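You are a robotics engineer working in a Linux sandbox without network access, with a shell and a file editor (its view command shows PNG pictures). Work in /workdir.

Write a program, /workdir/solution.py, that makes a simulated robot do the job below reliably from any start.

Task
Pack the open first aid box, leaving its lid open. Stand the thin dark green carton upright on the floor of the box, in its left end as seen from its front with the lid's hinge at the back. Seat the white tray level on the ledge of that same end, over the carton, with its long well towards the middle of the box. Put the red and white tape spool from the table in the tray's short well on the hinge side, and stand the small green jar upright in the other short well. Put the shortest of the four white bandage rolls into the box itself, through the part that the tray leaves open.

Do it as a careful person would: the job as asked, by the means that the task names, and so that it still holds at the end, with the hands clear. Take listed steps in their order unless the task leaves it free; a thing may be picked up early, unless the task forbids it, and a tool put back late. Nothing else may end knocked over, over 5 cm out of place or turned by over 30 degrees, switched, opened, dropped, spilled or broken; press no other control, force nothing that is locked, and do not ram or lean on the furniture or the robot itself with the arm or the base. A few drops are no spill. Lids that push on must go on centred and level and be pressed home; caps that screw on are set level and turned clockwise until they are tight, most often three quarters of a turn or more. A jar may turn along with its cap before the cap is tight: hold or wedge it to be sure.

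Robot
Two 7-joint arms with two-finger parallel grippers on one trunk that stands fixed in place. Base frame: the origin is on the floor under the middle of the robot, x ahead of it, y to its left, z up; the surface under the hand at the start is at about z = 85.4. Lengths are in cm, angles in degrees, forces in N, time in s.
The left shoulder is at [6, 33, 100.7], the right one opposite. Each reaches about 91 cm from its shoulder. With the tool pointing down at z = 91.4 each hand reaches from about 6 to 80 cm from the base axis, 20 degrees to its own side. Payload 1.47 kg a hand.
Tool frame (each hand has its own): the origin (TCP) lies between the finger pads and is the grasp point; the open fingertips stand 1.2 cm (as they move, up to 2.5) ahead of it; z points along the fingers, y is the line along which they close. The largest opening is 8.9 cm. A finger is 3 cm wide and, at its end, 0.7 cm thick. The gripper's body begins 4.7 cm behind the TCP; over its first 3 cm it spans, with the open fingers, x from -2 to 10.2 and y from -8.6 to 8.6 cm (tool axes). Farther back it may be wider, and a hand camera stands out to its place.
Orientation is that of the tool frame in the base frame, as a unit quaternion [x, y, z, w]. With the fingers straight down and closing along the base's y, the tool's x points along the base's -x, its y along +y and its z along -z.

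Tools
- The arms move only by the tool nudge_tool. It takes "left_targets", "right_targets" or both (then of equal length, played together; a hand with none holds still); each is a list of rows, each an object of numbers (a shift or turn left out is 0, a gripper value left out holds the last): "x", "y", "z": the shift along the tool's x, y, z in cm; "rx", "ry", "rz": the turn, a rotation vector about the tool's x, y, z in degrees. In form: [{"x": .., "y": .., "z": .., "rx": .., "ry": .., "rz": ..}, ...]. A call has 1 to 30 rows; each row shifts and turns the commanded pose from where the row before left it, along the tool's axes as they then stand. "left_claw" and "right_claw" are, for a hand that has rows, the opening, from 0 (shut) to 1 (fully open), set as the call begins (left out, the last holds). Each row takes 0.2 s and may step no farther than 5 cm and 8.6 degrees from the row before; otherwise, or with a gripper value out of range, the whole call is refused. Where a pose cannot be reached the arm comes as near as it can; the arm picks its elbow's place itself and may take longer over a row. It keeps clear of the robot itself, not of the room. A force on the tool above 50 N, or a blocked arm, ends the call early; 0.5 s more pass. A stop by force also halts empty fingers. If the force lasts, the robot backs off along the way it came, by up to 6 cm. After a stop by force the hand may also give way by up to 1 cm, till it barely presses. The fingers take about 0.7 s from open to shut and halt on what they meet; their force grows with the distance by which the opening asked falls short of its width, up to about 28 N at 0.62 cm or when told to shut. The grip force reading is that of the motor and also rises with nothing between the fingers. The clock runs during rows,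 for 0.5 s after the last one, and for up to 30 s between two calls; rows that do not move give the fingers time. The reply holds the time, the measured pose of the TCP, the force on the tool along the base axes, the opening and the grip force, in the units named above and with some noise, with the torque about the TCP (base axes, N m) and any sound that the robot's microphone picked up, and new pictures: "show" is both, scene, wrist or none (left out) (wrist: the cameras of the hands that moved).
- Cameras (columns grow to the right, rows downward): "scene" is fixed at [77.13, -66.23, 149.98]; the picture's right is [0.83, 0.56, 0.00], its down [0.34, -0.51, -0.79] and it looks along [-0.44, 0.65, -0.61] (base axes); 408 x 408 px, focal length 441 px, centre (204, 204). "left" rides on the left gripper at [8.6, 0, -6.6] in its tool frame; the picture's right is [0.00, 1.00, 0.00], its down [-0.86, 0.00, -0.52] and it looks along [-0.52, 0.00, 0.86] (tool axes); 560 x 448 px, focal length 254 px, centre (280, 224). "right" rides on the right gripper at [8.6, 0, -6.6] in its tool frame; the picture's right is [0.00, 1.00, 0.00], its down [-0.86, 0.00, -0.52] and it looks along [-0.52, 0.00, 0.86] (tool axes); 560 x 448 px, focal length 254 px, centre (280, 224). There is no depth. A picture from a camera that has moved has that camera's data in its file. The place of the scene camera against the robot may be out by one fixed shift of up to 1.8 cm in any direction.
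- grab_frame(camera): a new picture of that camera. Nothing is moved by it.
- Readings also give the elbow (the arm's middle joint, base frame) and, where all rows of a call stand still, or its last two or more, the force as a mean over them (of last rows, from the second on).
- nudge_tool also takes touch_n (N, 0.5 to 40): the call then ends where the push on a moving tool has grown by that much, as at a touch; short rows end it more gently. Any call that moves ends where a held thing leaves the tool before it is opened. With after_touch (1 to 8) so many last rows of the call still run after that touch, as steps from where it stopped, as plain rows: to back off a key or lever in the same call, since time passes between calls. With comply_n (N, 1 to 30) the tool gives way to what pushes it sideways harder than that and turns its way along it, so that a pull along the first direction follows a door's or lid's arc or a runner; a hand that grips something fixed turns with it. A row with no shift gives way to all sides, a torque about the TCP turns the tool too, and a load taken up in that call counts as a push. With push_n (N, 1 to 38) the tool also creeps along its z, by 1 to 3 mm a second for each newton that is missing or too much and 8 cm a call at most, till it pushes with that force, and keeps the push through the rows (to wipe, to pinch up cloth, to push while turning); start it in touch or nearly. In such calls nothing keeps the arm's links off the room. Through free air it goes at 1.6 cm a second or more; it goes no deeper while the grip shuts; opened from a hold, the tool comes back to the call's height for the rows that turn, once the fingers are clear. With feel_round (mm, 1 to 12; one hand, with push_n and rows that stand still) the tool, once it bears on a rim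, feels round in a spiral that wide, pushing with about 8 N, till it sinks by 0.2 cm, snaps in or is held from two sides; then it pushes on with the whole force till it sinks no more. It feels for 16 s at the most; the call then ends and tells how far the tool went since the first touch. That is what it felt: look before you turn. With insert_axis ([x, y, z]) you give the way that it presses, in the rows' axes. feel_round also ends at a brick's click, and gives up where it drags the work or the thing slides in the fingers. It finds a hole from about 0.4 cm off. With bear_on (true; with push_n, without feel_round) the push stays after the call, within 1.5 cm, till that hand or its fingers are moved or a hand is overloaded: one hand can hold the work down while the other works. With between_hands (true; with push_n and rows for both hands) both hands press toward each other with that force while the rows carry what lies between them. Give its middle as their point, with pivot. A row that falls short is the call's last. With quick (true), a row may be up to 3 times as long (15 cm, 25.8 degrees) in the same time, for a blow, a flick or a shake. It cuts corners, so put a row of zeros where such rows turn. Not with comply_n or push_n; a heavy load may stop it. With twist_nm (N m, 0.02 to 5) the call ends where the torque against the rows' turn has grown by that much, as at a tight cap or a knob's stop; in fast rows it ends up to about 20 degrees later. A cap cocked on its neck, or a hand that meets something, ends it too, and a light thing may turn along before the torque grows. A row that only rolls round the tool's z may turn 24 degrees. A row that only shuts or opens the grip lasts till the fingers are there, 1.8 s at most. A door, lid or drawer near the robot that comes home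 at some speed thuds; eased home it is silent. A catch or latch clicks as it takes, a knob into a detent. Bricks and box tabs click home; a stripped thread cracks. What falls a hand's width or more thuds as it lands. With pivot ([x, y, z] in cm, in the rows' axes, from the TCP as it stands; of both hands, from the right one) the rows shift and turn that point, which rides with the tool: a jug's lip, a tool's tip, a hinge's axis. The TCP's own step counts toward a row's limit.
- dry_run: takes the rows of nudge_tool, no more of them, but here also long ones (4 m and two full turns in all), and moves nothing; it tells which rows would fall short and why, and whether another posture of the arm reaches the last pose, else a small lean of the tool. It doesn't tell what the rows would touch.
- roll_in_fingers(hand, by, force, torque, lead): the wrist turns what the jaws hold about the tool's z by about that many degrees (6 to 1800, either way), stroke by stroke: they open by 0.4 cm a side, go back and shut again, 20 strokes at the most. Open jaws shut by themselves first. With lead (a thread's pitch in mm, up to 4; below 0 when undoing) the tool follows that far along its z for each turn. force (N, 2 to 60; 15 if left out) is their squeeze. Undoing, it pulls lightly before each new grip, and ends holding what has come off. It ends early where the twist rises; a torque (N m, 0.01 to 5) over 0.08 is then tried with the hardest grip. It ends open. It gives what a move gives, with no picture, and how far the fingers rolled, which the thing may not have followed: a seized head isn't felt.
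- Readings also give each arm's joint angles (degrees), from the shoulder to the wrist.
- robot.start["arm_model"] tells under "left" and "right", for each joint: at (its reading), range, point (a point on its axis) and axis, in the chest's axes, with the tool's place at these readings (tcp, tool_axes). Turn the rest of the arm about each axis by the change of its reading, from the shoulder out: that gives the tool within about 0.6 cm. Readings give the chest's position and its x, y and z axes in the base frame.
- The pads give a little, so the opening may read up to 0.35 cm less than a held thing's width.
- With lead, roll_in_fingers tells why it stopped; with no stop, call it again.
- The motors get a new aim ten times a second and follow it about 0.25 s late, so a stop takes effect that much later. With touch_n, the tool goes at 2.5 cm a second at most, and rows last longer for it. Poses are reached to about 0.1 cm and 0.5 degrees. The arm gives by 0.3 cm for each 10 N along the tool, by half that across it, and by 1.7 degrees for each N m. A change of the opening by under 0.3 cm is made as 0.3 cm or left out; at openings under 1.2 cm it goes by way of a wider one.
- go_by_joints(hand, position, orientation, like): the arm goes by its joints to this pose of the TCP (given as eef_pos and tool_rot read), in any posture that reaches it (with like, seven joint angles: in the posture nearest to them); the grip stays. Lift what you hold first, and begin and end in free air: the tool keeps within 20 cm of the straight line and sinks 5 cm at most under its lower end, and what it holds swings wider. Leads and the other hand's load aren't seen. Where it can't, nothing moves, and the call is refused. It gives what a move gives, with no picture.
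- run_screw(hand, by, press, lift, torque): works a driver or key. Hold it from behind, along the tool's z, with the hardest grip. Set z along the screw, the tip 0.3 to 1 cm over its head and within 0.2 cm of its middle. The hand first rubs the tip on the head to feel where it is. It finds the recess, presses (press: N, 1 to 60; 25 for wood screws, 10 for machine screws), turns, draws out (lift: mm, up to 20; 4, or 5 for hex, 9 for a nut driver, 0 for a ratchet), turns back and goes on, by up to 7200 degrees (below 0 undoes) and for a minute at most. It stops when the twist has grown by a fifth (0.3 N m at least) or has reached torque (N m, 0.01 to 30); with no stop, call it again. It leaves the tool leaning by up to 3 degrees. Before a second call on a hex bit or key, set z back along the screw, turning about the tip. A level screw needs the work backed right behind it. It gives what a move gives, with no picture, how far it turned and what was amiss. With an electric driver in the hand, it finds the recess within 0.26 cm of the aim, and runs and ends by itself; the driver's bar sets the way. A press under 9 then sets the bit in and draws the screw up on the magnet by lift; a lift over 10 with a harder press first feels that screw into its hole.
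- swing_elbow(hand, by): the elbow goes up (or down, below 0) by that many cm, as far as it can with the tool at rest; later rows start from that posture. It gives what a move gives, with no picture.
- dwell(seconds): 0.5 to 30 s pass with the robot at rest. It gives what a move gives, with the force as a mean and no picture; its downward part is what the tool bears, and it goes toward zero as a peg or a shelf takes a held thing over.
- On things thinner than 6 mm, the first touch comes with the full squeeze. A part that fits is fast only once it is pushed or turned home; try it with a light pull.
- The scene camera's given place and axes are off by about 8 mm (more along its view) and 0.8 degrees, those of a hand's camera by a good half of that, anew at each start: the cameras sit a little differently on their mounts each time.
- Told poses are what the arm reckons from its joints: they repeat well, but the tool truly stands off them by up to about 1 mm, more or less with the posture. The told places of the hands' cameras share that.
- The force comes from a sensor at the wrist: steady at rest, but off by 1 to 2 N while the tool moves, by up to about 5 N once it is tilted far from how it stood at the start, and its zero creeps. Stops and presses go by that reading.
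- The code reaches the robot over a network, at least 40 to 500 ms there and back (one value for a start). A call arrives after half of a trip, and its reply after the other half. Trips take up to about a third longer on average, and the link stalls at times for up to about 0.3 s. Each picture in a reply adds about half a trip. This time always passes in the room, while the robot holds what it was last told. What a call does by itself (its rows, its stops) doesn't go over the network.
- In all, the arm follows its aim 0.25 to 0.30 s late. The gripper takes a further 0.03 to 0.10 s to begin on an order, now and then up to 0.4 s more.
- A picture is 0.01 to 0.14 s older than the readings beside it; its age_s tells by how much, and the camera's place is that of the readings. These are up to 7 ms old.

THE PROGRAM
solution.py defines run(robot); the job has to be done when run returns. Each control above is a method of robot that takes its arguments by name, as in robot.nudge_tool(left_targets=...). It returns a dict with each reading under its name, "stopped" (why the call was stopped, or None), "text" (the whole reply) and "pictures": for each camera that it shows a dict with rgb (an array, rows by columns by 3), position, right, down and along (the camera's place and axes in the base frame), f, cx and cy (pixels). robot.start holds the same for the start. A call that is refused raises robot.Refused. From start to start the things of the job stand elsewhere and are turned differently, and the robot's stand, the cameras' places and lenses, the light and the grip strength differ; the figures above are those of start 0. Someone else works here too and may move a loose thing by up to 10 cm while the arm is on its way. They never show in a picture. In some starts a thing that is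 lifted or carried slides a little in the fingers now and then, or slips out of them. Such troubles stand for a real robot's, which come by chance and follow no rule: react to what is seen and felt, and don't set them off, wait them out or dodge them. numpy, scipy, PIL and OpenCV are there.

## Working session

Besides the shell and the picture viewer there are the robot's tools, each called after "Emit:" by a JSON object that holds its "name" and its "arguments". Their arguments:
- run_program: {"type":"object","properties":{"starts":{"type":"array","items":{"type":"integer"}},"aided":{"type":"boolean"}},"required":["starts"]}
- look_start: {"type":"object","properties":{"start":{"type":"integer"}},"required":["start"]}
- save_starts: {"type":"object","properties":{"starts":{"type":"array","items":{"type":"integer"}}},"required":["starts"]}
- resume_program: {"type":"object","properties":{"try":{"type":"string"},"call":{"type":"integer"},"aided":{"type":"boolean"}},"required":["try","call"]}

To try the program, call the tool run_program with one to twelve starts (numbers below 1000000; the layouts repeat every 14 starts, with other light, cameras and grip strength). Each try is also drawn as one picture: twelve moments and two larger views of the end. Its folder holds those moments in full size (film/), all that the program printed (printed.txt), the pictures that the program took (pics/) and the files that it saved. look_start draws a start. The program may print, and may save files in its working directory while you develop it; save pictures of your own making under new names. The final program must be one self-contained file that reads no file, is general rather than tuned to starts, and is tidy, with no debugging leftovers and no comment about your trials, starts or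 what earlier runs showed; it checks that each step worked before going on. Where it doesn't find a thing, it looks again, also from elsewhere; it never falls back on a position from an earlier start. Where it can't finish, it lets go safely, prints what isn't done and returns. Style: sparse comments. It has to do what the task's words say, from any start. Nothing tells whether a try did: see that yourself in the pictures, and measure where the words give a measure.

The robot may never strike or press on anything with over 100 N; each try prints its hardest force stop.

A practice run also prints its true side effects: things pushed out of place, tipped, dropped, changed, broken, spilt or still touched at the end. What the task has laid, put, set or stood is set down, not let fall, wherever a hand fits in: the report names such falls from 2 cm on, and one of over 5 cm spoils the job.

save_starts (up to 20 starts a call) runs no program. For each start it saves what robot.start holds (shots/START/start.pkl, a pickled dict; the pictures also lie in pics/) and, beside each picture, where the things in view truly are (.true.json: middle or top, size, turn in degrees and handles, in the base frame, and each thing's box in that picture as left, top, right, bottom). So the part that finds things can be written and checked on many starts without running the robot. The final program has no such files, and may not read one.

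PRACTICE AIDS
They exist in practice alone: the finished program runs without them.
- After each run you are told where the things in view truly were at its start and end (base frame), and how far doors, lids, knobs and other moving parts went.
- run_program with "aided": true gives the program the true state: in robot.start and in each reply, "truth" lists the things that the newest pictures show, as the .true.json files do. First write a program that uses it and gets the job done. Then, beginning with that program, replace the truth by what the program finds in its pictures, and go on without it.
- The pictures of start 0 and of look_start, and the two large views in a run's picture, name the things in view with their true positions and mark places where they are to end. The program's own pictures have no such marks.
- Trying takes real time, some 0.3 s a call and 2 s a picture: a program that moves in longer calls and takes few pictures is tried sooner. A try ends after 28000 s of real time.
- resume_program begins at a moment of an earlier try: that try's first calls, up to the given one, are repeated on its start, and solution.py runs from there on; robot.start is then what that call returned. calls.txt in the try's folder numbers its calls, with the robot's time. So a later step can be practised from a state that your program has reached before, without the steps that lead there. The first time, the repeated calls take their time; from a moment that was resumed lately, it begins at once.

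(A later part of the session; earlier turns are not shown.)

```bash
cd /workdir/dev; cat p4_job.py
```

```text
# ---------------------------------------------------------------- scene

class Scene:
    """Where the things were last seen."""

    def __init__(self):
        self.table = 85.4
        self.things = {}
        self.spots = {}
        self.clutter = cKDTree(np.zeros((0, 3)))

    def in_box(self, name):
        return inv(self.things['box']) @ self.things[name]

    def is_over(self, name, point):
        return (abs(apply(inv(self.things[name]), point)[:2]) < SOLID[name][:, :2].max(axis=0)).all()

    def levels(self, point):
        """Heights on which a thing may rest, that under the point first."""
        tops = {name: self.things[name][2, 3] + top for name, top in
                (('tray', TRAY_FLOOR), ('blue carton', HALF['blue carton'][2]), ('box', FLOOR)) if name in self.things}
        under = [top for name, top in tops.items() if self.is_over(name, point)]
        return [max(under, default=self.table), self.table, *tops.values()]

    def hiding(self, pictures, names):
        """The pictures without what the box's walls and these things hide."""
        solids = [apply(self.things[name], SOLID[name]) for name in names if name in self.things]
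        pictures = [picture.without(solids) for picture in pictures]
        for picture in pictures:
            picture.box = self.things['box']
        return pictures

    def clearance(self, points, ignore=None):
        return min((thing_distance(name, apply(inv(pose), points)).min()
                    for name, pose in self.things.items() if name != ignore), default=np.inf)

    def follow_box(self, pictures, search=False):
        """Updates the box and its contents from the pictures; tells whether they show it."""
        box = self.things['box']
        score, pose = best_fit(self.hiding(pictures, HALF), 'box', [box], (0.3, 0.3, 0, 0, 0, 1))
        if search and score < 0.65:
            moved = find(pictures, 'box', guesses(pictures, 'box', [self.table]), least=max(score, 0.45))
            score, pose = (score, pose) if moved is None else (1, moved)
        if score > 0.4:
            for name, thing in [item for item in self.things.items() if self.is_over('box', item[1][:3, 3])]:
                self.things[name] = pose @ inv(box) @ thing
        if score > 0.4 and len(pictures) > 1:
            pictures = self.hiding(pictures, ORDER)
            pose = find(pictures, 'blue carton', guesses(pictures, 'blue carton', [self.table + FLOOR]))
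            self.things.update({} if pose is None else {'blue carton': pose})
        return score > 0.4

    def searches(self, name, pictures):
        """Yields what ever wider searches find; the last two pictures are the newest."""
        last = [self.things[name]] if name in self.things else []
        point = last[0][:3, 3] if last else np.zeros(3)
        over_box = self.is_over('box', point) and self.follow_box(pictures[-2:])
        if name in ('tray', 'roll'):
            if over_box and name == 'roll':
                for picture in self.hiding(pictures[-2:], ('tray', 'blue carton', 'jar')):
                    yield roll_on_floor(picture)
            if over_box and name == 'tray':
                yield find(self.hiding(pictures[-2:], ROUND), name, last, LOOSE)
            beside = self.hiding(pictures[-2:], ['box'])
            yield find(beside, name, guesses(beside, name, [self.table]))
            if last and name == 'tray' and len(pictures) > 2:
                pictures = self.hiding(pictures, ROUND)
                yield find(pictures, name, tumbled_tray(pictures, np.r_[point[:2], self.table + 9]), LOOSE, 0.46)
        else:
            pictures = self.hiding(pictures, ())
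            poses = [pose for pose in guesses(pictures[::-1], name, self.levels(point))
                     if pose[2, 3] < self.table + 3.2 or self.is_over('box', pose[:3, 3])]
            yield find(pictures[-2:], name, poses)
            if len(pictures) > 2:
                yield find(pictures, name, poses, LOOSE, 0.6)

    def sight(self, name, pictures):
        """Updates a thing from the pictures; tells whether they show it."""
        pose = next((pose for pose in self.searches(name, pictures) if pose is not None), None)
        if pose is not None:
            if name in ('carton', 'spool') and tilt(pose) > 45:
                pose = top_by_print(pictures, name, pose)
            self.things[name] = pose
            self.clutter = white_clutter(self.hiding(pictures[-2:], ('box', 'tray')), name, pose, self.table)
        return pose is not None

    def is_packed(self, name):
        pose = self.in_box(name)
        if name == 'roll':
            return beyond_ledge(pose[:3, 3]) < 0 and pose[2, 3] < LEDGE
        if name == 'tray':
            off = inv(TRAY_SEAT) @ pose
            return (abs(off[:3, 3]) < (0.7, 0.5, 0.45)).all() and norm(rotvec(off)) < 3.5
        if name == 'carton':
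            return tilt(pose) < 10 and (abs(pose[:3, 3] - CARTON_PLACE) < (2.5, 2.5, 0.7)).all()
        pose = inv(self.things['tray']) @ self.things[name]
        return tilt(pose) < 10 and (abs(pose[:3, 3] - WELLS[name]) < (2.5, 1.6, 0.7)).all()


# ---------------------------------------------------------------- planning

Grip = namedtuple('Grip', 'width approach hold release')
GRIPS = {'carton': Grip(2.2, 5.5, 1.55, 2.9), 'tray': Grip(0.28, 3.0, 0, 2.0), 'spool': Grip(4.1, 6.5, 3.4, 4.8),
         'jar': Grip(4.2, 7.0, 3.4, 4.95), 'roll': Grip(2.2, 3.0, 1.3, 2.9)}
LYING_CARTON_GRIP = Grip(6.55, 8.6, 6.05, 7.6)
WALL_HOLDS = (-1.7, 0, 0), (-1.3, 7.27, 0), (2.65, 3.6, 90), (6.22, 1.5, 90), (-5.95, 3.5, 90)
ROLL_SLOPE = 30
UP = np.array([0, 0, 1.0])


def grip_for(scene, name):
    pose = scene.things[name]
    grip = LYING_CARTON_GRIP if name == 'carton' and abs(pose[2, 1]) > 0.75 else GRIPS[name]
    return grip._replace(approach=min(grip.release + 0.6, grip.approach)) if scene.is_over('box', pose[:3, 3]) else grip


def sine(angle):
    return abs(np.sin(np.radians(angle)))


def upright_grasps(name, pose):
    x, height, yaws, pitches = {'carton': (0, 3.4, (0, 180), (0, 10, 20, -10, 30)),
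                                'tray': (0, 0.7, (0, 180), (0, 10, -10, 20)),
                                'spool': (0, 0.35, range(0, 360, 15), (10, 20, 30)),
                                'jar': (0, 0.8, range(0, 360, 15), (10, 20, 30)),
                                'roll': (-0.5, 0.3, (0, 180), (ROLL_SLOPE + 10,))}[name]
    return [pose @ turn(z=yaw) @ pointing((x, 0, height + 1.5 * sine(pitch) - HALF[name][2]), 0, pitch)
            for yaw, pitch in product(yaws, pitches)]


def rescue_grasps(name, pose, grip):
    """Grasps for a thing that has fallen; taken at a slant, it can be stood up by a turn of the wrist."""
    if name == 'tray':
        return [pose @ pointing((x, side * y, 1.5 * sine(pitch) - 0.9), yaw + flip, pitch)
                for (x, y, yaw), side, flip, pitch in product(WALL_HOLDS, (1, -1), (0, 180), range(-45, 46, 15))]
    top, options = pose[:3, 2], []
    if name in ROUND:
        yaws = heading(pose[2]) + np.arange(0, 360, 180 if sine(tilt(pose)) > 0.2 else 30)
    else:
        yaws = (90, 270) if grip.width == LYING_CARTON_GRIP.width else (0, 180)
    depths = (0, -2.2) if name == 'carton' and 0 in yaws else (0,)
    for yaw, lean, aside in product(yaws, range(-54, 55, 9), (0, 0.45, -0.45)):
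        closing = (pose @ turn(z=yaw))[:3, 1]
        tool = turn(z=heading(closing) + 90) @ turn(x=180 - np.degrees(np.arcsin(closing[2]))) @ turn(y=lean)
        near_end = -np.sign(top @ tool[:3, 2]) * top
        low = np.min((SOLID[name] @ pose[2, :3]))
        tips = pose[:3, 3] + (0, 0, max(0.45 + 1.5 * sine(lean) + low, -0.5)) + aside * closing
        tips += near_end * (1, 1, 0) * max(0.7 + 1.5 * sine(90 - lean) - HALF[name][2], -0.3)
        options += [shift(*tips) @ tool @ shift(z=depth) for depth in depths]
    return options


def approach(pose, tool, distance=7):
    """Where the tool comes from: straight above an upright thing, and along its own axis otherwise."""
    return shift(z=distance) @ tool if tilt(pose) < 5 else tool @ shift(z=-distance)


def goals(scene, name, in_hand, aside):
    """Poses in which the thing may be let go: aside on the table, or where it belongs."""
    facing = turn(z=-heading(np.cross(in_hand[1, :3], (0, 0, -1))))
    box = scene.things['box']
    if aside:
        pitches = [0] if name in ('tray', 'roll') else (0, 90, -90)
        rests = [turn(y=pitch) @ facing for pitch in pitches if tilt(turn(y=pitch) @ facing @ inv(in_hand)) > 120]
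        return [flat(*scene.spots[owner], scene.table - apply(rest, SOLID[name])[:, 2].min(), yaw) @ rest
                for rest, owner, yaw in product(rests, sorted({name, 'tray'} & set(scene.spots)), range(0, 360, 20))]
    if name == 'carton':
        return [box @ flat(*CARTON_PLACE, yaw) @ facing for yaw in (0, 20, -20, 40)]
    if name == 'tray':
        return [box @ TRAY_SEAT @ shift(0.15)]
    if name == 'roll':
        # Lowered nose first, so that the hand's knuckles and camera stay clear of the ledge and rim.
        return [box @ flat(x, y, FLOOR + 2.3, yaw) @ turn(y=ROLL_SLOPE) @ facing
                for x, y, yaw in product((7.4, 8.1, 8.6), np.arange(-3.2, 3.3, 0.4), range(-48, 49, 8))]
    return [scene.things['tray'] @ flat(*WELLS[name], yaw) @ facing for yaw in (90, 75, 105, -90)]


def hover(scene, name, tool, in_hand):
    """The tool's pose above a place, with the load clear of the box's rim or of the things on the table."""
    height = RIM + 2 if scene.is_over('box', (tool @ in_hand)[:3, 3]) else 5
    return shift(z=scene.table + height - apply(tool @ in_hand, SOLID[name])[:, 2].min()) @ tool


def crowding(scene, name, points, way, wanted):
    """The cost of bringing these points in between the other things from that way."""
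    room = scene.clearance(np.vstack([points + distance * way for distance in range(8)]), name)
    return 2 * max(wanted - room, 0) ** 2 if room > max(wanted - 1.7, -0.3) else np.inf


def tool_cost(scene, arm, name, tool, opening, above):
    cost = arm.strain(tool) + arm.strain(above) + max(140 - tilt(tool), 0) ** 2 / 200
    if cost == np.inf or tilt(tool) < 120:
        return np.inf
    points = apply(tool, hand_points(opening))
    if points[:, 2].min() < scene.table + 0.1:
        return np.inf
    cost += 4 * max(scene.table + 1 - apply(tool, HAND_BODY)[:, 2].min(), 0) ** 2
    way = (above - tool)[:3, 3]
    if unit(way)[2] < 0.99:
        cost += crowding(scene, name, points + way, 1.5 * UP, 2.7)
    return cost + crowding(scene, name, points, unit(way), 1.5)


def plan_release(scene, arm, name, grip, in_hand, aside):
    """Cost and tool pose of the best way to set the thing down."""
    best = np.inf, None
    for goal in goals(scene, name, in_hand, aside):
        tool = goal @ inv(in_hand)
        cost = 8 * sine(tilt(goal)) + abs(arm.split(tool)[5]) / 500 if aside else 0
        if cost < best[0]:
            cost += tool_cost(scene, arm, name, tool, grip.release, hover(scene, name, tool, in_hand))
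        if cost < best[0] and (name != 'tray' or aside):
            cost += crowding(scene, name, apply(goal, SOLID[name]), UP, 1.5 if aside else 0.4)
        if cost < best[0] and aside and sine(tilt(goal)) > 0.5:
            # Laid down such that the next grasp can come at a slant from its top end.
            then = pointing(goal[:3, 3] + 3 * UP, heading(-goal[:3, 2]), 45)
            cost += min(tool_cost(scene, arm, name, then, grip.approach, approach(goal, then)), 9)
        if cost < best[0]:
            best = cost, tool
    return best


def plan_grasp(scene, arms, name, aside, tried):
    """The arm and tool pose that suit both taking the thing and setting it down.

    The first arm is preferred, and so is a grasp unlike those already tried.
    """
    pose, grip, options = scene.things[name], grip_for(scene, name), []
    for arm, tips in product(arms, rescue_grasps(name, pose, grip) if aside else upright_grasps(name, pose)):
        tool = tips @ shift(z=-fingertip(grip.width))
        cost = tool_cost(scene, arm, name, tool, grip.approach, approach(pose, tool))
        if cost < np.inf:
            cost += crowding(scene, name, apply(tool, finger_parts(grip.width)[:2]).reshape(-1, 3), -tool[:3, 2], 1)
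            cost += 0.5 * max(2 - scene.clutter.query(apply(tool, hand_points(grip.approach)))[0].min(), 0) ** 2
            cost += (180 - tilt(tool)) / 100 + abs(arm.split(tool)[5]) / 500 + 2 * (arm is not arms[0])
            cost += apart(tips, pose) / 5 + sum(np.allclose(inv(pose) @ tool, other, atol=0.4) for other in tried)
            options.append((cost, arm, tool))
    least, best = np.inf, None
    for cost, arm, tool in sorted(options, key=lambda option: option[0]):
        if cost < least:
            cost += plan_release(scene, arm, name, grip, inv(tool) @ pose, aside)[0]
        if cost < least:
            least, best = cost, (arm, tool)
    return best


def plan_lift(scene, name):
    """A shift that frees a fallen thing from what it leans on."""
    points = apply(scene.things[name], TRAY_HULL if name == 'tray' else SOLID[name])
    return shift(*5 * min([UP, *circle(0.4, 1, 8)], key=lambda way: crowding(scene, name, points + 2 * way, way, 0.5)))


def plan_route(scene, arm, goal, points, load):
    """Stations of the lowest way to the goal on which these points of the tool pass over everything."""
    best = -np.inf, None
    lowest = scene.table + (2 if load else 5.5)
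    for height, detour in product(np.arange(8, 40, 1.5), (0, 8)):
        stations = [shift(z=max(scene.table + height - pose[2, 3], 0)) @ pose for pose in (arm.pose, goal)]
        if detour:
            stations.insert(1, shift(-detour) @ arm.join((arm.split(stations[0]) + arm.split(stations[1])) / 2))
        path = stations[:1] + [pose for a, b in zip(stations, stations[1:]) for pose in arm.between(a, b, 2.5, 10)]
        swept = np.vstack([apply(pose, points) for pose in path])
        room = min(scene.clearance(swept, load), swept[:, 2].min() - lowest, 2.5)
        score = room - 0.01 * (height + detour) - 1.5 * (max(map(arm.strain, path[1:])) == np.inf)
        if score > best[0]:
            best = score, stations + [goal]
        if score > 1.6:
            break
    return best[1]


def plan_view(scene, arm, point, offset, twists):
    """Cost and tool pose for looking at the point from about that offset."""
    best, out = (np.inf, None), unit((point - arm.shoulder) * (1, 1, 0))
    for back, twist in product((0, 3, -4, 6, -8, 9, 12, -14, 16, 20, 26), twists):
        ray = offset - back * out
        axis = np.cross((0, 0, 1), ray)
        tool = (shift(*point + ray) @ turn(*unit(axis) * heading((ray[2], norm(axis))))
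                @ pointing((0, 0, 0), heading(out) + twist, 15) @ shift(-8.7, 0, 6.6))
        cost = 2 * arm.strain(tool) + abs(back) / 5 + abs(twist - twists[0]) / 50
        points = apply(tool, hand_points(OPEN))
        if cost < best[0] and scene.clearance(points) > 2.5 and points[:, 2].min() > scene.table + 9:
            best = cost, tool
    return best


# ---------------------------------------------------------------- the job

ORDER = ('carton', 'tray', 'spool', 'jar', 'roll')
CLOSE_VIEWS = [((1, 2, 24), (-8, -3, 24)), ((-9, 15, 26), (-9, -15, 26)), ((-19, 0, 27), (4, 0, 30))]
WIDE_VIEWS = (0, 0, 35), (-12, 0, 33)
SIDE_VIEWS = (-9, 15, 24), (17, 0, 20), (-9, -15, 24)


class Job:
    def __init__(self, robot):
        readings = dict(robot.start)
        self.troubles = Trouble, robot.Refused
        self.arm, self.idle = Arm(robot, 'right', readings), Arm(robot, 'left', readings)
        self.scene = Scene()
        self.tried = []
        self.held = self.grip = self.in_hand = self.way_out = None

    # moving

    def travel(self, goal, opening=None, within=0.6):
        arm = self.arm
        points = hand_points(max(arm.opening, opening or 0))
        if self.held:
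            points = np.vstack([points, apply(self.in_hand, SOLID[self.held])])
        for _ in range(2):
            if arm.move(*plan_route(self.scene, arm, goal, points, self.held),
                        step=2.2 if self.held else 4, opening=opening):
                raise Trouble('the arm was stopped on its way')
            if arm.is_at(goal, within):
                return
        raise Trouble('the arm fell short')

    def withdraw(self):
        """Backs out of a grasp, and lifts the hand straight up until it has room to open."""
        if self.way_out is not None:
            self.arm.move(self.way_out, step=1.5)
            self.way_out = None
        for height in range(0, 22, 2):
            pose = shift(z=height) @ self.arm.pose
            points = apply(pose, np.vstack([hand_points(OPEN), hand_points(self.arm.opening)]))
            lowest = RIM if self.scene.things and self.scene.is_over('box', pose[:3, 3]) else 6
            if self.scene.clearance(points) > 1.5 and points[:, 2].min() > self.scene.table + lowest + 1:
                break
        if height:
            self.arm.move(pose, step=2)

    def rest_pose(self, arm):
        return pointing((33, 40 * arm.side, self.scene.table + 29), -20 * arm.side, 0)

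    def park(self):
        self.travel(self.rest_pose(self.arm), OPEN, np.inf)
        self.arm.straighten(self.rest_pose(self.arm))

    def use(self, arm):
        if arm is not self.arm:
            self.park()
            self.arm, self.idle = self.idle, self.arm

    # looking

    def look(self, point, offsets):
        """Pictures of the point, taken with the arm that gets there more easily."""
        plans = {arm: [plan_view(self.scene, arm, point, np.array(offset), (0, 45, -45)) for offset in offsets]
                 for arm in (self.arm, self.idle)}
        self.use(min(plans, key=lambda arm: sum(min(cost, 9) for cost, _ in plans[arm]) + 3 * (arm is self.idle)))
        pictures = []
        for _, tool in plans[self.arm]:
            if tool is not None:
                self.travel(tool, OPEN, np.inf)
                pictures.append(self.arm.picture())
        return pictures

    def study_box(self):
        """Finds the box and calibrates this arm's camera on it; returns the pictures."""
        arm, scene = self.arm, self.scene
        for x, y in ((45, 12), (38, 0), (42, 28)):
            self.travel(pointing((x, y * arm.side, scene.table + 39), 0, 30), OPEN)
            pictures = [arm.picture()]
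            arm.camera.gain = wood_gain(pictures[0].raw)
            score, box = best_fit(pictures, 'box', guesses(pictures, 'box', [scene.table]), (1, 1, 1, 0, 0, 3))
            if score < 0.55:
                continue
            scene.things['box'] = box
            for twist, back in ((70, 0), (0, 9), (-70, 0)):
                _, tool = plan_view(scene, arm, apply(box, (0, 0, 10)), np.array([-back, 0, 28]), [twist * arm.side])
                if tool is not None:
                    self.travel(tool, OPEN, np.inf)
                    pictures.append(arm.picture())
            box = calibrate(arm.camera, pictures, box)
            if min(support([picture], 'box', box) for picture in pictures) > 0.55:
                scene.things['box'], scene.table = box, box[2, 3]
                return pictures
        raise Trouble('the box was not found')

    def survey(self):
        for arm in (self.idle, self.arm):
            if not arm.straighten(self.rest_pose(arm)):
                arm.move(self.rest_pose(arm))
        pictures = self.study_box()
        self.use(self.idle)
        pictures += self.study_box()
        scene = self.scene
        for name in HALF:
            views = scene.hiding(pictures, ['box'] * (name in ORDER))
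            poses = guesses(views, name, [scene.table + FLOOR * (name not in ORDER)])
            pose = find(views, name, [pose for pose in poses if tilt(pose) < 5], least=0.5 if name in ORDER else 0.3)
            if pose is not None:
                scene.things[name] = pose

    def locate(self, name, first):
        """Looks where the thing was last, then from other sides, then over the whole table."""
        scene, pictures = self.scene, []
        for offsets in np.roll(CLOSE_VIEWS, -first, axis=0) if name in scene.things else ():
            pictures += self.look(scene.things[name][:3, 3], offsets)
            if pictures and scene.sight(name, pictures):
                return True
        for y, x in product((20, -5, -30), (38, 58)):
            pictures = self.look(np.array([x, y, scene.table]), WIDE_VIEWS)
            if pictures and scene.sight(name, pictures):
                return True
        return False

    def locate_box(self):
        for offsets in (WIDE_VIEWS, *CLOSE_VIEWS):
            if self.scene.follow_box(self.look(apply(self.scene.things['box'], (0, 0, 6)), offsets), search=True):
                return
        raise Trouble('the box was not found')

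    def follow(self, name, within):
        """Refines the thing's pose from where the hand is."""
        before, pictures = self.scene.things[name], [self.arm.picture()]
        spin = 0 if name in ROUND and tilt(before) < 45 else 3
        score, pose = best_fit(pictures, name, [before], (0.3, 0.3, 0, 0, 0, spin))
        if score < 0.4 or apart(pose, before) > within:
            raise Trouble('it is no longer where it was seen')
        self.scene.things[name] = pose
        return pose

    # handling

    def pick(self, name, tool):
        arm, pose = self.arm, self.scene.things[name]
        grip, grasp = grip_for(self.scene, name), inv(pose) @ tool
        self.tried.append(grasp)
        self.travel(approach(pose, tool), grip.approach)
        tool = self.follow(name, 1.2) @ grasp
        self.way_out = approach(pose, tool, 5)
        arm.move(self.way_out, tool, step=1, touch=6)
        if not arm.is_at(tool, 0.5):
            raise Trouble('the fingers met something on the way down')
        pose = self.follow(name, 0.8)
        arm.grip(grip.hold)
        self.held, self.grip, self.in_hand = name, grip, inv(grasp)
        self.in_hand[[0, 2], 3] = (inv(arm.pose) @ pose)[[0, 2], 3]
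        self.in_hand[1, 3] *= name == 'tray'
        self.check_hold()
        self.way_out = None

    def check_hold(self):
        if self.arm.squeeze < 3 or not self.grip.width / 2 < self.arm.opening < self.grip.width + 0.6:
            raise Slipped('it is not between the fingers')

    def review(self):
        """Checks the box, and how the tray hangs in the fingers, before going in."""
        scene, pictures = self.scene, [self.arm.picture()]
        pose = self.arm.pose @ self.in_hand
        if self.held == 'tray':
            score, seen = best_fit(pictures, 'tray', [shift(z=-z) @ pose for z in (0, 0.7, 1.4)], (0.3, 0.3, 0.7, 2, 2, 1))
            if score > 0.45:
                pose, self.in_hand = seen, inv(self.arm.pose) @ seen
        scene.things[self.held] = pose
        if not scene.follow_box(pictures):
            raise Trouble('the box is no longer where it was seen')

    def go_above(self, aside):
        scene, arm = self.scene, self.arm
        _, tool = plan_release(scene, arm, self.held, self.grip, self.in_hand, aside)
        if tool is None:
            raise Trouble('there is no way to set it down')
        above = hover(scene, self.held, tool, self.in_hand)
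        if self.held in ROUND and not aside and not scene.is_over('box', arm.pose[:3, 3]):
            # What can roll is carried low along the box's front, not across its open part.
            box = scene.things['box']
            self.travel(box @ shift(y=-16 - (inv(box) @ above)[1, 3], z=-10.5) @ inv(box) @ above)
        if not arm.is_at(above, 0.3):
            self.travel(above)
        self.check_hold()
        return above, tool

    def set_down(self, aside):
        arm = self.arm
        above, tool = self.go_above(aside)
        if not aside:
            self.review()
            above, tool = self.go_above(aside)
        arm.move(above, shift(z=1.4) @ tool, step=1, touch=4)
        # An early touch counts only if it is felt a second time.
        for _ in range(2):
            if arm.pose[2, 3] - tool[2, 3] > 0.4:
                arm.move(shift(z=-0.5) @ tool, step=0.17, touch=2.5)
        if arm.pose[2, 3] - tool[2, 3] > 1.8 and not aside:
            raise Trouble('it met something on the way down')
        self.let_go()

    def let_go(self):
        self.scene.things[self.held] = self.arm.pose @ self.in_hand
        self.held = None
        self.arm.grip(max(self.grip.release, self.arm.opening + 0.6))
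        self.withdraw()

    def recover(self, trouble):
        """Leaves the hand empty and in free air; what it still holds goes back on the table."""
        name, scene = self.held, self.scene
        if name and not isinstance(trouble, Slipped):
            try:
                self.set_down(aside=True)
            except Slipped:
                pass
        if self.held:
            level = scene.levels((self.arm.pose @ self.in_hand)[:3, 3])[0]
            self.let_go()
            scene.things[name][2, 3] = scene.table + 8 if name == 'tray' else level + HALF[name][2]
        self.withdraw()
        self.park()
        self.locate_box()

    def attempt(self, name):
        scene = self.scene
        pose = scene.things[name]
        if name == 'spool' and name in scene.spots and tilt(pose) < 5:
            # Only the print on its side shows whether it has landed upside down.
            pose = scene.things[name] = top_by_print(self.look(pose[:3, 3], SIDE_VIEWS), name, pose)
        scene.spots.setdefault(name, pose[:2, 3].copy())
        # What has toppled, or cannot be taken in a way that fits into the box, is first set aside on the table.
        for aside in (False, True) if tilt(pose) < 5 else (True,):
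            plan = plan_grasp(scene, (self.arm, self.idle), name, aside, self.tried)
            if plan:
                self.use(plan[0])
                self.pick(name, plan[1])
                if aside:
                    self.arm.move(plan_lift(scene, name) @ self.arm.pose, step=0.8)
                else:
                    self.tried.clear()
                return self.set_down(aside)
        raise Trouble('the hand cannot get at it')

    def pack(self, name, attempts=8):
        """Works on the thing until it is seen in its place."""
        missed = mistaken = 0
        for left in range(attempts, -1, -1):
            try:
                if self.arm.is_askew():
                    self.park()
                if not self.locate(name, mistaken):
                    missed += 1
                    raise Trouble('it was not found')
                if self.scene.is_packed(name):
                    return
                if left:
                    self.attempt(name)
                mistaken = 0
            except self.troubles as trouble:
                mistaken += self.held is None
                print(f'{name}: {trouble}')
                self.recover(trouble)
            if missed > 2:
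                break
        raise Trouble(f'the {name} could not be packed')

    def finish(self):
        """Lowers what is still held until it touches, and takes the hand away."""
        try:
            if self.held:
                self.arm.move(shift(z=self.scene.table + 3 - self.arm.pose[2, 3]) @ self.arm.pose, step=0.3, touch=3)
                self.let_go()
            self.withdraw()
            self.park()
        except self.troubles as trouble:
            print(f'The hand could not be taken away: {trouble}')

    def run(self):
        to_do = list(ORDER)
        try:
            self.survey()
            for name in ORDER:
                self.pack(name)
                to_do.remove(name)
            pictures = self.look(self.scene.things['tray'][:3, 3], CLOSE_VIEWS[0])
            to_do = [name for name in ('tray', *ROUND)
                     if not (self.scene.sight(name, pictures) and self.scene.is_packed(name))]
            for name in list(to_do):
                self.pack(name)
                to_do.remove(name)
        except self.troubles as trouble:
            print(f'Stopped: {trouble}')
        self.finish()
        print(f'Not packed: {", ".join(to_do)}' if to_do else 'The box is packed.')


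def run(robot):
    Job(robot).run()
```

```bash
cd /workdir/dev; cat p2_vision.py
```

```text
# ---------------------------------------------------------------- pictures

def blur(image, sigma):
    return cv2.GaussianBlur(image, (0, 0), sigma)


def disc(radius):
    return cv2.getStructuringElement(cv2.MORPH_ELLIPSE, (2 * int(radius) + 1,) * 2)


def ramp(values, zero, one):
    return np.clip((values - zero) / (one - zero), 0, 1)


def sample(image, pixels):
    rows = pixels.reshape(-1, *pixels.shape[-2:]).astype(np.float32)
    return cv2.remap(image, rows, None, cv2.INTER_LINEAR).reshape(pixels.shape[:-1])


class Camera:
    """What is learnt about a hand's camera: how it sits on its mount, and its white balance."""

    def __init__(self):
        self.mount = np.eye(4)
        self.gain = None


class Picture:
    def __init__(self, shot, camera, tool, opening):
        self.camera, self.tool = camera, tool
        self.raw = shot['rgb'].astype(np.float32)
        self.told = shift(*shot['position'])
        self.told[:3, :3] = np.c_[shot['right'], shot['down'], shot['along']]
        self.focal, self.centre = shot['f'], np.array([shot['cx'], shot['cy']]) - 0.5
        self.fingers = [apply(tool, part) for part in finger_parts(opening)]
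        self.channels, self.box = {}, None
        self.mask_hand()

    def mask_hand(self):
        self.free = np.zeros(self.raw.shape[:2], np.uint8)
        self.free[2:-32, 2:-2] = 1
        self.free = self.without(self.fingers, 4).free

    @property
    def pose(self):
        return self.told @ self.camera.mount

    def project(self, points):
        seen = apply(inv(self.pose), points)
        return seen[..., :2] / np.maximum(seen[..., 2:], 0.5) * self.focal + self.centre

    def at_height(self, pixel, z):
        ray = self.pose[:3, :3] @ np.r_[pixel - self.centre, self.focal]
        return self.pose[:3, 3] + ray * (z - self.pose[2, 3]) / min(ray[2], -1)

    def scale(self, pose):
        """Pixels per cm at that place."""
        return self.focal / max((inv(self.pose) @ pose)[2, 3], 3)

    def walled_off(self, points):
        if self.box is None:
            return np.zeros(points.shape[:-1], bool)
        return behind_walls(apply(inv(self.box), points), (inv(self.box) @ self.pose)[:3, 3])

    def shows(self, points):
        return (sample(self.free, self.project(points)) > 0) & ~self.walled_off(points)

    def without(self, solids, margin=3):
        """The same picture with all that lies behind these point sets left out."""
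        covered = np.zeros_like(self.free)
        for points in solids:
            cv2.fillConvexPoly(covered, cv2.convexHull(self.project(points).round().astype(np.int32)), 1)
        other = copy(self)
        other.free = self.free & ~cv2.dilate(covered, disc(margin))
        return other

    def channel(self, name):
        if name not in self.channels:
            self.channels[name] = CHANNELS[name](*cv2.split(self.raw * self.camera.gain.astype(np.float32)))
        return self.channels[name]


def wood_gain(raw):
    """Gains that bring the table's wood to a standard colour."""
    r, g, b = cv2.split(blur(raw, 2))
    wood = raw[(r > 1.15 * b) & (g > 1.15 * b) & (r > 0.85 * g) & (g > 35)]
    return np.array([0.9, 0.75, 0.45]) / np.percentile(wood, 65, axis=0) if len(wood) > 2000 else np.full(3, 1 / 170)


def ratio(a, b):
    return np.log((blur(a, 1) + 0.04) / (blur(b, 1) + 0.04))


def lightness(r, g, b):
    return 2.5 * np.log((r + g + b) / 3 + 0.1)


def greenness(r, g, b):
    """Zero for wood, white and grey alike."""
    return (ratio(g, r) + 0.33 * ratio(g, b)) * ramp(ratio(g, b), 0.08, 0.2)


def dark_green(r, g, b):
    """With the print filled in."""
    value = 0.35 * ramp((r + g + b) / 3, 0.7, 0.1) + 0.25 * ramp(greenness(r, g, b), 0.02, 0.3)
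    return cv2.morphologyEx(value, cv2.MORPH_CLOSE, disc(5))


def whiteness(r, g, b):
    return 1.5 * ramp((b - 0.55 * r) / (b + 0.25), 0, 0.5)


def redness(r, g, b):
    return 0.6 * ramp(ratio(r, g), 0.25, 1.0)


def blueness(r, g, b):
    return 0.5 * ramp(ratio(b, r), -0.04, 0.2) * ramp(g, 0.1, 0.2)


def coolness(r, g, b):
    """High for the tray, which is bluer than the box, and low again for the blue carton."""
    return 0.4 * ramp(ratio(b, r), BOX_TINT, BOX_TINT + 0.11) * ramp(ratio(b, r), 0.25, 0.1)


BOX_TINT = -0.19
CHANNELS = {'light': lightness, 'white': whiteness, 'green': greenness, 'dark green': dark_green, 'red': redness,
            'blue': blueness, 'cool': coolness,
            'tint': lambda r, g, b: ratio(b, r), 'pink': lambda r, g, b: ratio(r, g),
            'cool white': lambda *rgb: coolness(*rgb) + np.minimum(whiteness(*rgb), 0.5),
            'red or cream': lambda *rgb: np.minimum(3 * redness(*rgb) + whiteness(*rgb), 0.5) - coolness(*rgb)}


# ---------------------------------------------------------------- outlines
# An outline runs anticlockwise; its sign is 1 where the channel is brighter inside.

def quarter(length, width, radius, bow):
    arc = np.radians(np.linspace(0, 90, 9))
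    y = np.r_[np.linspace(0.25, width - radius, 9)[:-1], width - radius * (1 - np.sin(arc)), np.full(16, width)]
    x = np.r_[np.full(8, length), length - radius * (1 - np.cos(arc)), np.linspace(length - radius, 0.25, 17)[1:]]
    return np.c_[x - bow * (y / width) ** 2 * np.minimum(x / (length - radius), 1), y]


def left_end(*shape):
    return np.r_[quarter(*shape)[::-1] * (-1, 1), -quarter(*shape)]


def edge(z, *lines):
    """Points and tangents of level lines."""
    lines = [np.c_[line, np.full(len(line), z)] for line in lines]
    return np.vstack(lines), np.vstack([unit(np.gradient(line, axis=0)) for line in lines])


def box_ring(z, *shape):
    return edge(z, left_end(*shape), -left_end(*shape))


def tray_ring(z, back, front, width, radius):
    return edge(z, left_end(back + front, width, radius, 0.89) + (front, 0),
                np.linspace((front, 0.3 - width), (front, width - 0.3), 25))


RIM_OUTSIDE = box_ring(12.29, 13.67, 8.29, 2.98, 0.9)
RIM_INSIDE = box_ring(12.03, 13.02, 7.65, 2.69, 0.91)
BOX_BANDS = [(box_ring(9.32, 12.7, 7.32, 2.48, 0.89), 1), (box_ring(9.25, 12.16, 6.79, 2.14, 0.89), -1),
             (box_ring(0.44, 11.76, 6.37, 1.88, 0.9), 1), (box_ring(0.05, 11.21, 5.84, 1.56, 0.89), -1)]
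TRAY_OUTSIDE = tray_ring(1.57, 6.29, 6.37, 7.42, 2.53)
TRAY_INSIDE = tray_ring(1.57, 6.09, 6.17, 7.2, 2.38)
TRAY_BOTTOM = tray_ring(-1.24, 5.77, 5.86, 6.88, 2.21)
TRAY_HULL = np.r_[TRAY_OUTSIDE[0], tray_ring(-1.5, 5.95, 6.04, 7.08, 2.35)[0]]
TRAY_POSTS = TRAY_HULL.reshape(2, -1, 3)[:, ::5].reshape(-1, 3)
TRAY_CROSS_WALL = edge(1.32, np.linspace((2.76, -6.6), (2.76, 6.6), 22), np.linspace((2.55, 6.6), (2.55, -6.6), 22))
TRAY_MIDDLE_WALL = edge(1.12, np.linspace((2.2, 0.13), (-5.5, 0.13), 18), np.linspace((-5.5, -0.13), (2.2, -0.13), 18))


def inward(ring, eye):
    """How far the eye stands inside each point's wall."""
    return np.cross(ring[1], eye - ring[0])[:, 2]


def only(ring, keep):
    return ring[0][keep], ring[1][keep]


def box_edges(eye):
    return [(RIM_OUTSIDE, 'white', 1), (RIM_INSIDE, 'light', -1),
            *((only(ring, ~behind_walls(ring[0], eye)), 'light', sign) for ring, sign in BOX_BANDS)]


def tray_edges(eye):
    outline = silhouette(TRAY_HULL, eye, 100), 'cool white', 1
    if eye[2] < 5:
        return [outline]
    return [outline, (only(TRAY_INSIDE, inward(TRAY_INSIDE, eye) > 1), 'light', -1),
            (only(TRAY_BOTTOM, inward(TRAY_BOTTOM, eye) > 1), 'light', 1),
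            (TRAY_CROSS_WALL, 'light', 1), (TRAY_MIDDLE_WALL, 'light', 1)]


def rectangle(z, length, width):
    ends = np.array([(1, -1), (1, 1), (-1, 1), (-1, -1), (1, -1)]) * (length, width)
    return edge(z, *(np.linspace(a, b, 14)[1:-1] for a, b in zip(ends, ends[1:])))


def finger_edges():
    lines = np.array([[(-1.4, -4.44, -1.8), (-1.4, -4.44, 0.8)], [(-1.1, -4.5, 1.1), (1.1, -4.5, 1.1)],
                      [(1.45, -4.7, 1.1), (1.45, -5.0, 1.1)], [(1.45, -5.24, 0.9), (1.45, -5.24, 0.2)]])
    lines = [np.linspace(*ends, 6) for ends in np.r_[lines, lines[:, ::-1] * (1, -1, 1)]]
    return [((line, unit(np.gradient(line, axis=0))), 'light', -1) for line in lines]


def silhouette(vertices, eye, count=56):
    right = unit(np.cross((0.01, 0.02, 1), eye))
    seen = (vertices - eye) @ np.c_[right, np.cross(unit(eye), right), -unit(eye)]
    seen = (seen[:, :2] / np.maximum(seen[:, 2:], 0.5)).astype(np.float32)
    order = cv2.convexHull(seen, returnPoints=False).ravel()
    order = np.r_[order, order[0]]
    length = np.r_[0, np.cumsum(norm(np.diff(seen[order], axis=0), axis=1))]
    place = np.interp((np.arange(count) + 0.5) / count * length[-1], length, np.arange(len(order)))
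    start, end = vertices[order[place.astype(int)]], vertices[order[place.astype(int) + 1]]
    return start + (end - start) * (place % 1)[:, None], unit(end - start)


def edges_of(name, eye):
    """Outlines of a thing as seen from the eye, each with its channel and sign."""
    if name == 'fingers':
        return finger_edges()
    if name == 'box':
        return box_edges(eye)
    if name == 'tray':
        return tray_edges(eye)
    if name == 'blue carton':
        return [(rectangle(3.3, 3.1, 3.5), 'blue', 1)]
    if name == 'spool' and abs(unit(eye)[2]) > 0.55:
        return [(silhouette(circle(1.77, np.copysign(1.31, eye[2])), eye), 'red', 1)]
    solid = SOLID[name]
    if name == 'carton' and norm(eye) > 8:
        # A face that is seen at a grazing angle mirrors its surroundings.
        solid = solid[(np.sign(solid) * (eye - solid)).max(axis=1) > 0.22 * norm(eye)]
    outline = silhouette(solid, eye)
    if name == 'jar':
        outline = only(outline, abs(outline[0][:, 2] - JAR_NECK) > 0.7)
    return [(outline, {'spool': 'red or cream', 'roll': 'white'}.get(name, 'dark green'), 1)]


# ---------------------------------------------------------------- fitting

class Match:
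    """A thing's edges in one picture, sought within `reach` cm of where the pose puts them."""

    def __init__(self, picture, name, pose, reach):
        self.picture, self.sought = picture, 0
        reach = np.clip(round(reach * picture.scale(pose)), 2, 24)
        across = np.arange(-reach - 1.5, reach + 1.6, 0.5)
        found = [np.zeros((0, 7))]
        for (points, tangents), channel, sign in edges_of(name, (inv(pose) @ picture.pose)[:3, 3]):
            if len(points):
                pixels = picture.project(apply(pose, points))
                along = unit(picture.project(apply(pose, points + 0.01 * tangents)) - pixels)
                normals = along[:, ::-1] * (1, -1)
                lines = pixels[:, None] + normals[:, None] * across[:, None]
                profile = np.mean([sample(picture.channel(channel), lines + along[:, None] * side)
                                   for side in (-1.5, -0.5, 0.5, 1.5)], axis=0)
                free = sample(picture.free, lines) > 0
                slope = sign * (profile[:, 4:] - profile[:, :-4]) * (free[:, 4:] & free[:, :-4])
                peak = slope[:, 1:-1].argmax(axis=1) + 1
                before, top, after = (slope[np.arange(len(peak)), peak + i] for i in (-1, 0, 1))
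                offset = across[peak + 2] + 0.25 * (before - after) / np.minimum(before - 2 * top + after, -1e-4)
                shown = free[:, len(across) // 2 - 4] & free[:, len(across) // 2 + 4]
                shown &= ~picture.walled_off(apply(pose, points))
                good = shown & (top > 0.05) & (top >= np.maximum(before, after)) & (np.minimum(before, after) > 0)
                found.append(np.c_[points, pixels + normals * offset[:, None], normals][good])
                self.sought += shown.sum()
        self.points, self.pixels, self.normals = np.split(np.vstack(found), (3, 5), axis=1)

    def misses(self, pose):
        return ((self.picture.project(apply(pose, self.points)) - self.pixels) * self.normals).sum(axis=1)


def nudged(pose, change):
    """Shifts a pose along the base's axes and turns it about its own origin."""
    return shift(*pose[:3, 3] + change[:3]) @ turn(*change[3:]) @ shift(*-pose[:3, 3]) @ pose


def softened(misses, scale):
    return np.sign(misses) * np.sqrt(np.log1p((misses / scale) ** 2))


def support(pictures, name, pose):
    """The share of the thing's visible edges that lie where the pose puts them."""
    matches = [Match(picture, name, pose, 0.2) for picture in pictures]
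    hits = [m.points[abs(m.misses(pose)) < max(1.2, 0.13 * m.picture.scale(pose)), 0] for m in matches]
    hits, sought = np.concatenate(hits + [[]]), max(sum(m.sought for m in matches), 25)
    if name == 'roll':
        # A longer roll fits as well, but only at one end.
        return min(len(hits), 9 * (hits > 3.2).sum(), 9 * (hits < -3.2).sum()) / sought
    return len(hits) / sought


LEVEL, LOOSE = (1, 1, 0, 0, 0, 15), (1, 1, 1, 15, 15, 15)


def fit(pictures, name, pose, slack, reaches=(0.8, 0.4, 0.2)):
    """Moves the pose onto the edges; `slack` is how freely it may shift and turn."""
    change, slack = np.zeros(np.count_nonzero(slack)), np.diag(slack)[np.flatnonzero(slack)]
    for reach in reaches:
        matches = [Match(picture, name, nudged(pose, change @ slack), reach) for picture in pictures]
        scales = [0.4 + 0.3 * reach * picture.scale(pose) for picture in pictures]

        def residuals(values):
            moved = nudged(pose, values @ slack)
            return np.concatenate([softened(m.misses(moved), scale) for m, scale in zip(matches, scales)] + [values])
        change = least_squares(residuals, change, max_nfev=10, xtol=1e-3).x
    return nudged(pose, change @ slack)


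def best_fit(pictures, name, poses, slack, reaches=(0.6, 0.3, 0.2)):
    """Support and pose of the best of several fits."""
    fits = [fit(pictures, name, pose, slack, reaches) for pose in poses]
    return max(((support(pictures, name, pose), pose) for pose in fits), key=lambda result: result[0])


def calibrate(camera, pictures, box):
    """Fits the box's pose together with the way the camera sits on its mount."""
    rims, tips = [], []
    for picture in pictures:
        nearby = [box @ shift(x, y) for x, y in ((0, 0), (0.8, 0.8), (0.8, -0.8), (-0.8, 0.8), (-0.8, -0.8))]
        rims.append(Match(picture, 'box', best_fit([picture], 'box', nearby, (1, 1, 1, 1, 1, 3))[1], 0.2))
        picture.free[:] = 1
        tips.append(Match(picture, 'fingers', fit([picture], 'fingers', picture.tool, np.ones(6)), 0.2))

    def residuals(values):
        camera.mount = nudged(np.eye(4), values[4:])
        return np.concatenate([m.misses(box @ flat(*values[:4])) for m in rims]
                              + [m.misses(m.picture.tool) for m in tips] + [3 * values[4:]] * 9)
    values = least_squares(residuals, np.zeros(10), loss='soft_l1').x
    camera.mount = nudged(np.eye(4), values[4:])
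    inside = plan_grid(box @ shift(z=RIM), 12, 7, 0.3)
    tint = np.median([sample(picture.channel('tint'), picture.project(inside)) for picture in pictures])
    camera.gain *= np.exp((tint - BOX_TINT) * np.array([0.53, 0, -0.53]))
    for picture in pictures:
        picture.channels.clear()
        picture.mask_hand()
    return box @ flat(*values[:4])


# ---------------------------------------------------------------- finding

def search_outline(picture, ring, z, yaws, count=4, density=2.5):
    """The likeliest level poses of a white outline whose frame lies at height z."""
    x, y = np.meshgrid(np.arange(5, 95, 1 / density), np.arange(-65, 55, 1 / density))
    grid = np.dstack([x, y, np.full_like(x, z + ring[0][0, 2])])
    pixels = picture.project(grid)
    plan = blur(sample(blur(picture.channel('white'), 1), pixels), 0.7)
    slope = np.dstack(np.gradient(plan)[::-1]) * cv2.erode(sample(picture.free, pixels), disc(2))[..., None]
    slope = (slope / (norm(slope, axis=2, keepdims=True) + 0.06)).astype(np.float32)
    size = int(norm(ring[0][:, :2], axis=1).max() * density) + 2
    scores = []
    for yaw in yaws:
        cells = (apply(turn(z=yaw), ring[0])[:, :2] * density).round().astype(int) + size
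        stamp = np.zeros((2 * size + 1, 2 * size + 1, 2), np.float32)
        np.add.at(stamp, (cells[:, 1], cells[:, 0]), apply(turn(z=yaw + 90), ring[1])[:, :2])
        scores.append(cv2.matchTemplate(slope, stamp, cv2.TM_CCORR))
    scores, poses = np.array(scores), []
    for _ in range(count):
        k, row, column = np.unravel_index(scores.argmax(), scores.shape)
        poses.append(flat(*grid[row + size, column + size, :2], z, yaws[k]))
        scores[abs(wrap(yaws - yaws[k])) < 40, max(row - 5, 0):row + 6, max(column - 5, 0):column + 6] = 0
    return poses


def search_blobs(picture, name, level):
    """Poses in which the thing could stand or lie on that level, wherever its colour shows."""
    channel, threshold = {'spool': ('red', 0.04), 'blue carton': ('blue', 0.25)}.get(name, ('green', 0.07))
    mask = (blur(picture.channel(channel), 2.5) > threshold) & picture.free
    rests = [(HALF[name][2], turn(z=yaw)) for yaw in ((0,) if name in ROUND else range(0, 180, 30))]
    if name == 'jar':
        rests += [(HALF[name][2], turn(x=180))] + [(2.05, turn(z=yaw) @ turn(x=96)) for yaw in range(0, 360, 45)]
    elif name != 'blue carton':
        rests += [(HALF[name][1], turn(z=yaw) @ turn(x=90)) for yaw in range(0, 180, 45)]
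    if name == 'spool':
        mask = cv2.morphologyEx(mask, cv2.MORPH_CLOSE, disc(7))
    poses = []
    for left, top, width, height, area in cv2.connectedComponentsWithStats(mask)[2][1:]:
        for above, rest in rests:
            pose = shift(*picture.at_height(np.array([left + width / 2, top + height / 2]), level + above)) @ rest
            if 2.5 < area / picture.scale(pose) ** 2 < 130 and 15 < pose[0, 3] < 90 and abs(pose[1, 3]) < 60:
                poses.append(pose)
    return poses


def guesses(pictures, name, levels):
    """Poses in which the thing may be resting on one of these levels."""
    for picture, level in product(pictures, levels):
        if name == 'box':
            yield from search_outline(picture, RIM_OUTSIDE, level, np.arange(-180, 0, 3), 2)
        elif name == 'tray':
            yield from search_outline(picture, TRAY_OUTSIDE, level + HALF[name][2], np.arange(0, 360, 5), 4)
        elif name == 'roll':
            yield from search_outline(picture, rectangle(0, 3.35, 1.38), level + HALF[name][2], np.arange(-90, 90, 10), 4)
        else:
            yield from search_blobs(picture, name, level)


def tumbled_tray(pictures, near, count=4000):
    """Poses of any tilt around that point in which the tray fills its patch of colour in all the pictures."""
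    gaps, random = [], np.random.default_rng(len(pictures))
    for picture in pictures:
        beside = picture.without([apply(picture.box, SOLID['box'])]).free > 0
        mask = (blur(picture.channel('cool'), 1.5) > 0.17) | (beside & (picture.channel('white') > 0.25))
        mask = cv2.medianBlur(mask.astype(np.uint8), 9)
        gap = cv2.distanceTransform(1 - mask, cv2.DIST_L2, 3) - cv2.distanceTransform(mask, cv2.DIST_L2, 3)
        gaps.append(gap / picture.scale(shift(*near)))

    def miss(picture, gap, points):
        """Each piece of wall has either its top or its foot on the outline."""
        off = sample(gap, picture.project(points)).reshape(len(points), 2, -1).max(axis=1)
        return np.where(picture.shows(points).reshape(len(points), 2, -1).all(axis=1), abs(np.clip(off, -2, 5)), 1)

    def cost(places, turns):
        points = TRAY_POSTS @ turns.transpose(0, 2, 1) + places[:, None]
        local = apply(inv(pictures[0].box), points.reshape(-1, 3))
        sunk = np.clip(-np.minimum(box_distance(local), local[:, 2]), 0, 5).reshape(len(places), -1)
        return np.mean([miss(*view, points) for view in zip(pictures, gaps)], axis=(0, 2)) + sunk.mean(axis=1)

    places = near + random.uniform(-1, 1, (count, 3)) * (15, 15, 8)
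    turns = Rotation.from_quat(random.normal(size=(count, 4))).as_matrix()
    costs = cost(places, turns)
    for spread in np.geomspace(2, 0.1, 150):
        trial = (places + spread * random.normal(size=places.shape),
                 Rotation.from_rotvec(spread / 6 * random.normal(size=places.shape)).as_matrix() @ turns)
        trial_costs = cost(*trial)
        better = trial_costs < costs
        places[better], turns[better], costs[better] = trial[0][better], trial[1][better], trial_costs[better]
        keep = costs.argsort()[:max(int(0.95 * len(costs)), 60)]
        places, turns, costs = places[keep], turns[keep], costs[keep]
    # Its outline hardly tells which way round it is.
    return [shift(*places[i]) @ turn(*rotvec(turns[i])) @ turn(z=yaw) @ turn(x=180 * (turns[i, 2, 2] < 0))
            for i, yaw in product((0, 1, 2, 4, 8, 16, 32), range(0, 360, 90))]


def find(pictures, name, poses, slack=LEVEL, least=0.66):
    """Fits the thing from each of these poses; returns the best fit, or None if none has that much support."""
    tried, best = [], None
    for guess in poses:
        if any(apart(guess, other) < 1 and abs(guess - other)[:3, :3].max() < 0.1 for other in tried):
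            continue
        tried.append(guess)
        views = [picture for picture in pictures if picture.shows(apply(guess, SOLID[name])).mean() > 0.6]
        if len(views) > (slack is LOOSE):
            pose = fit(views, name, guess, slack, (1.4, 0.7, 0.3, 0.2))
            score = support(views, name, pose) - 0.08 * (tilt(pose) > 45) - 0.1 * (len(views) < len(pictures[:2]))
            if score > least:
                best, least = pose, score
    return best


def top_by_print(pictures, name, pose):
    """Turns the frame of the carton or spool so that z points to its top, where the title is printed."""
    if name == 'carton':
        channel, step = 'light', 90
        title = apply(turn(x=90), plan_grid(shift(0, 2.1, -np.copysign(1.1, pose[2, 1])), 1.5, 0.3, 0.1))
    else:
        channel, step = 'pink', 180
        title = np.array([circle(2.1, z, 120) for z in (0.2, 0.35, 0.5)])

    def ink(angle):
        turned, values = pose @ turn(y=angle), []
        for picture in pictures:
            facing = unit(title[..., :2]) @ unit((inv(turned) @ picture.pose)[:2, 3]) > 0.45
            values.extend(sample(picture.channel(channel), picture.project(apply(turned, title)))[facing])
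        return sum(values) + 0.004 * len(values) * (angle == 0)
    return pose @ turn(y=max(range(0, 360, step), key=ink))


def plan_grid(pose, length, width, step):
    x, y = np.meshgrid(np.arange(-length, length, step), np.arange(-width, width, step))
    return apply(pose, np.dstack([x, y, np.zeros_like(x)]))


def roll_on_floor(picture):
    """Where a roll lies in the box, or None; it is bluer than the floor, through which the table shows."""
    grid = plan_grid(picture.box @ shift(z=FLOOR + HALF['roll'][2]), 11.6, 6.2, 0.2)
    seen = picture.shows(grid)
    if seen.sum() < 500:
        return None
    tint = sample(blur(picture.channel('tint'), 2), picture.project(grid))
    bluer = (seen & (tint > np.percentile(tint[seen], 35) + 0.04)).astype(np.uint8)
    points = grid[cv2.morphologyEx(bluer, cv2.MORPH_OPEN, disc(4)) > 0]
    if len(points) < 120:
        return None
    return flat(*points.mean(axis=0), heading(np.linalg.eigh(np.cov(points[:, :2].T))[1][:, 1]))


def white_clutter(pictures, name, pose, table):
    """Points in the white things that lie around this one."""
    grid = plan_grid(shift(*pose[:2, 3], table + 1.3), 12, 12, 0.4)
    white = np.min([sample(p.channel('white') * p.free, p.project(grid)) for p in pictures], axis=0) > 0.6
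    points = grid[cv2.erode(white.astype(np.uint8), disc(2)) > 0]
    return cKDTree(points[thing_distance(name, apply(inv(pose), points)) > 0.5])
```

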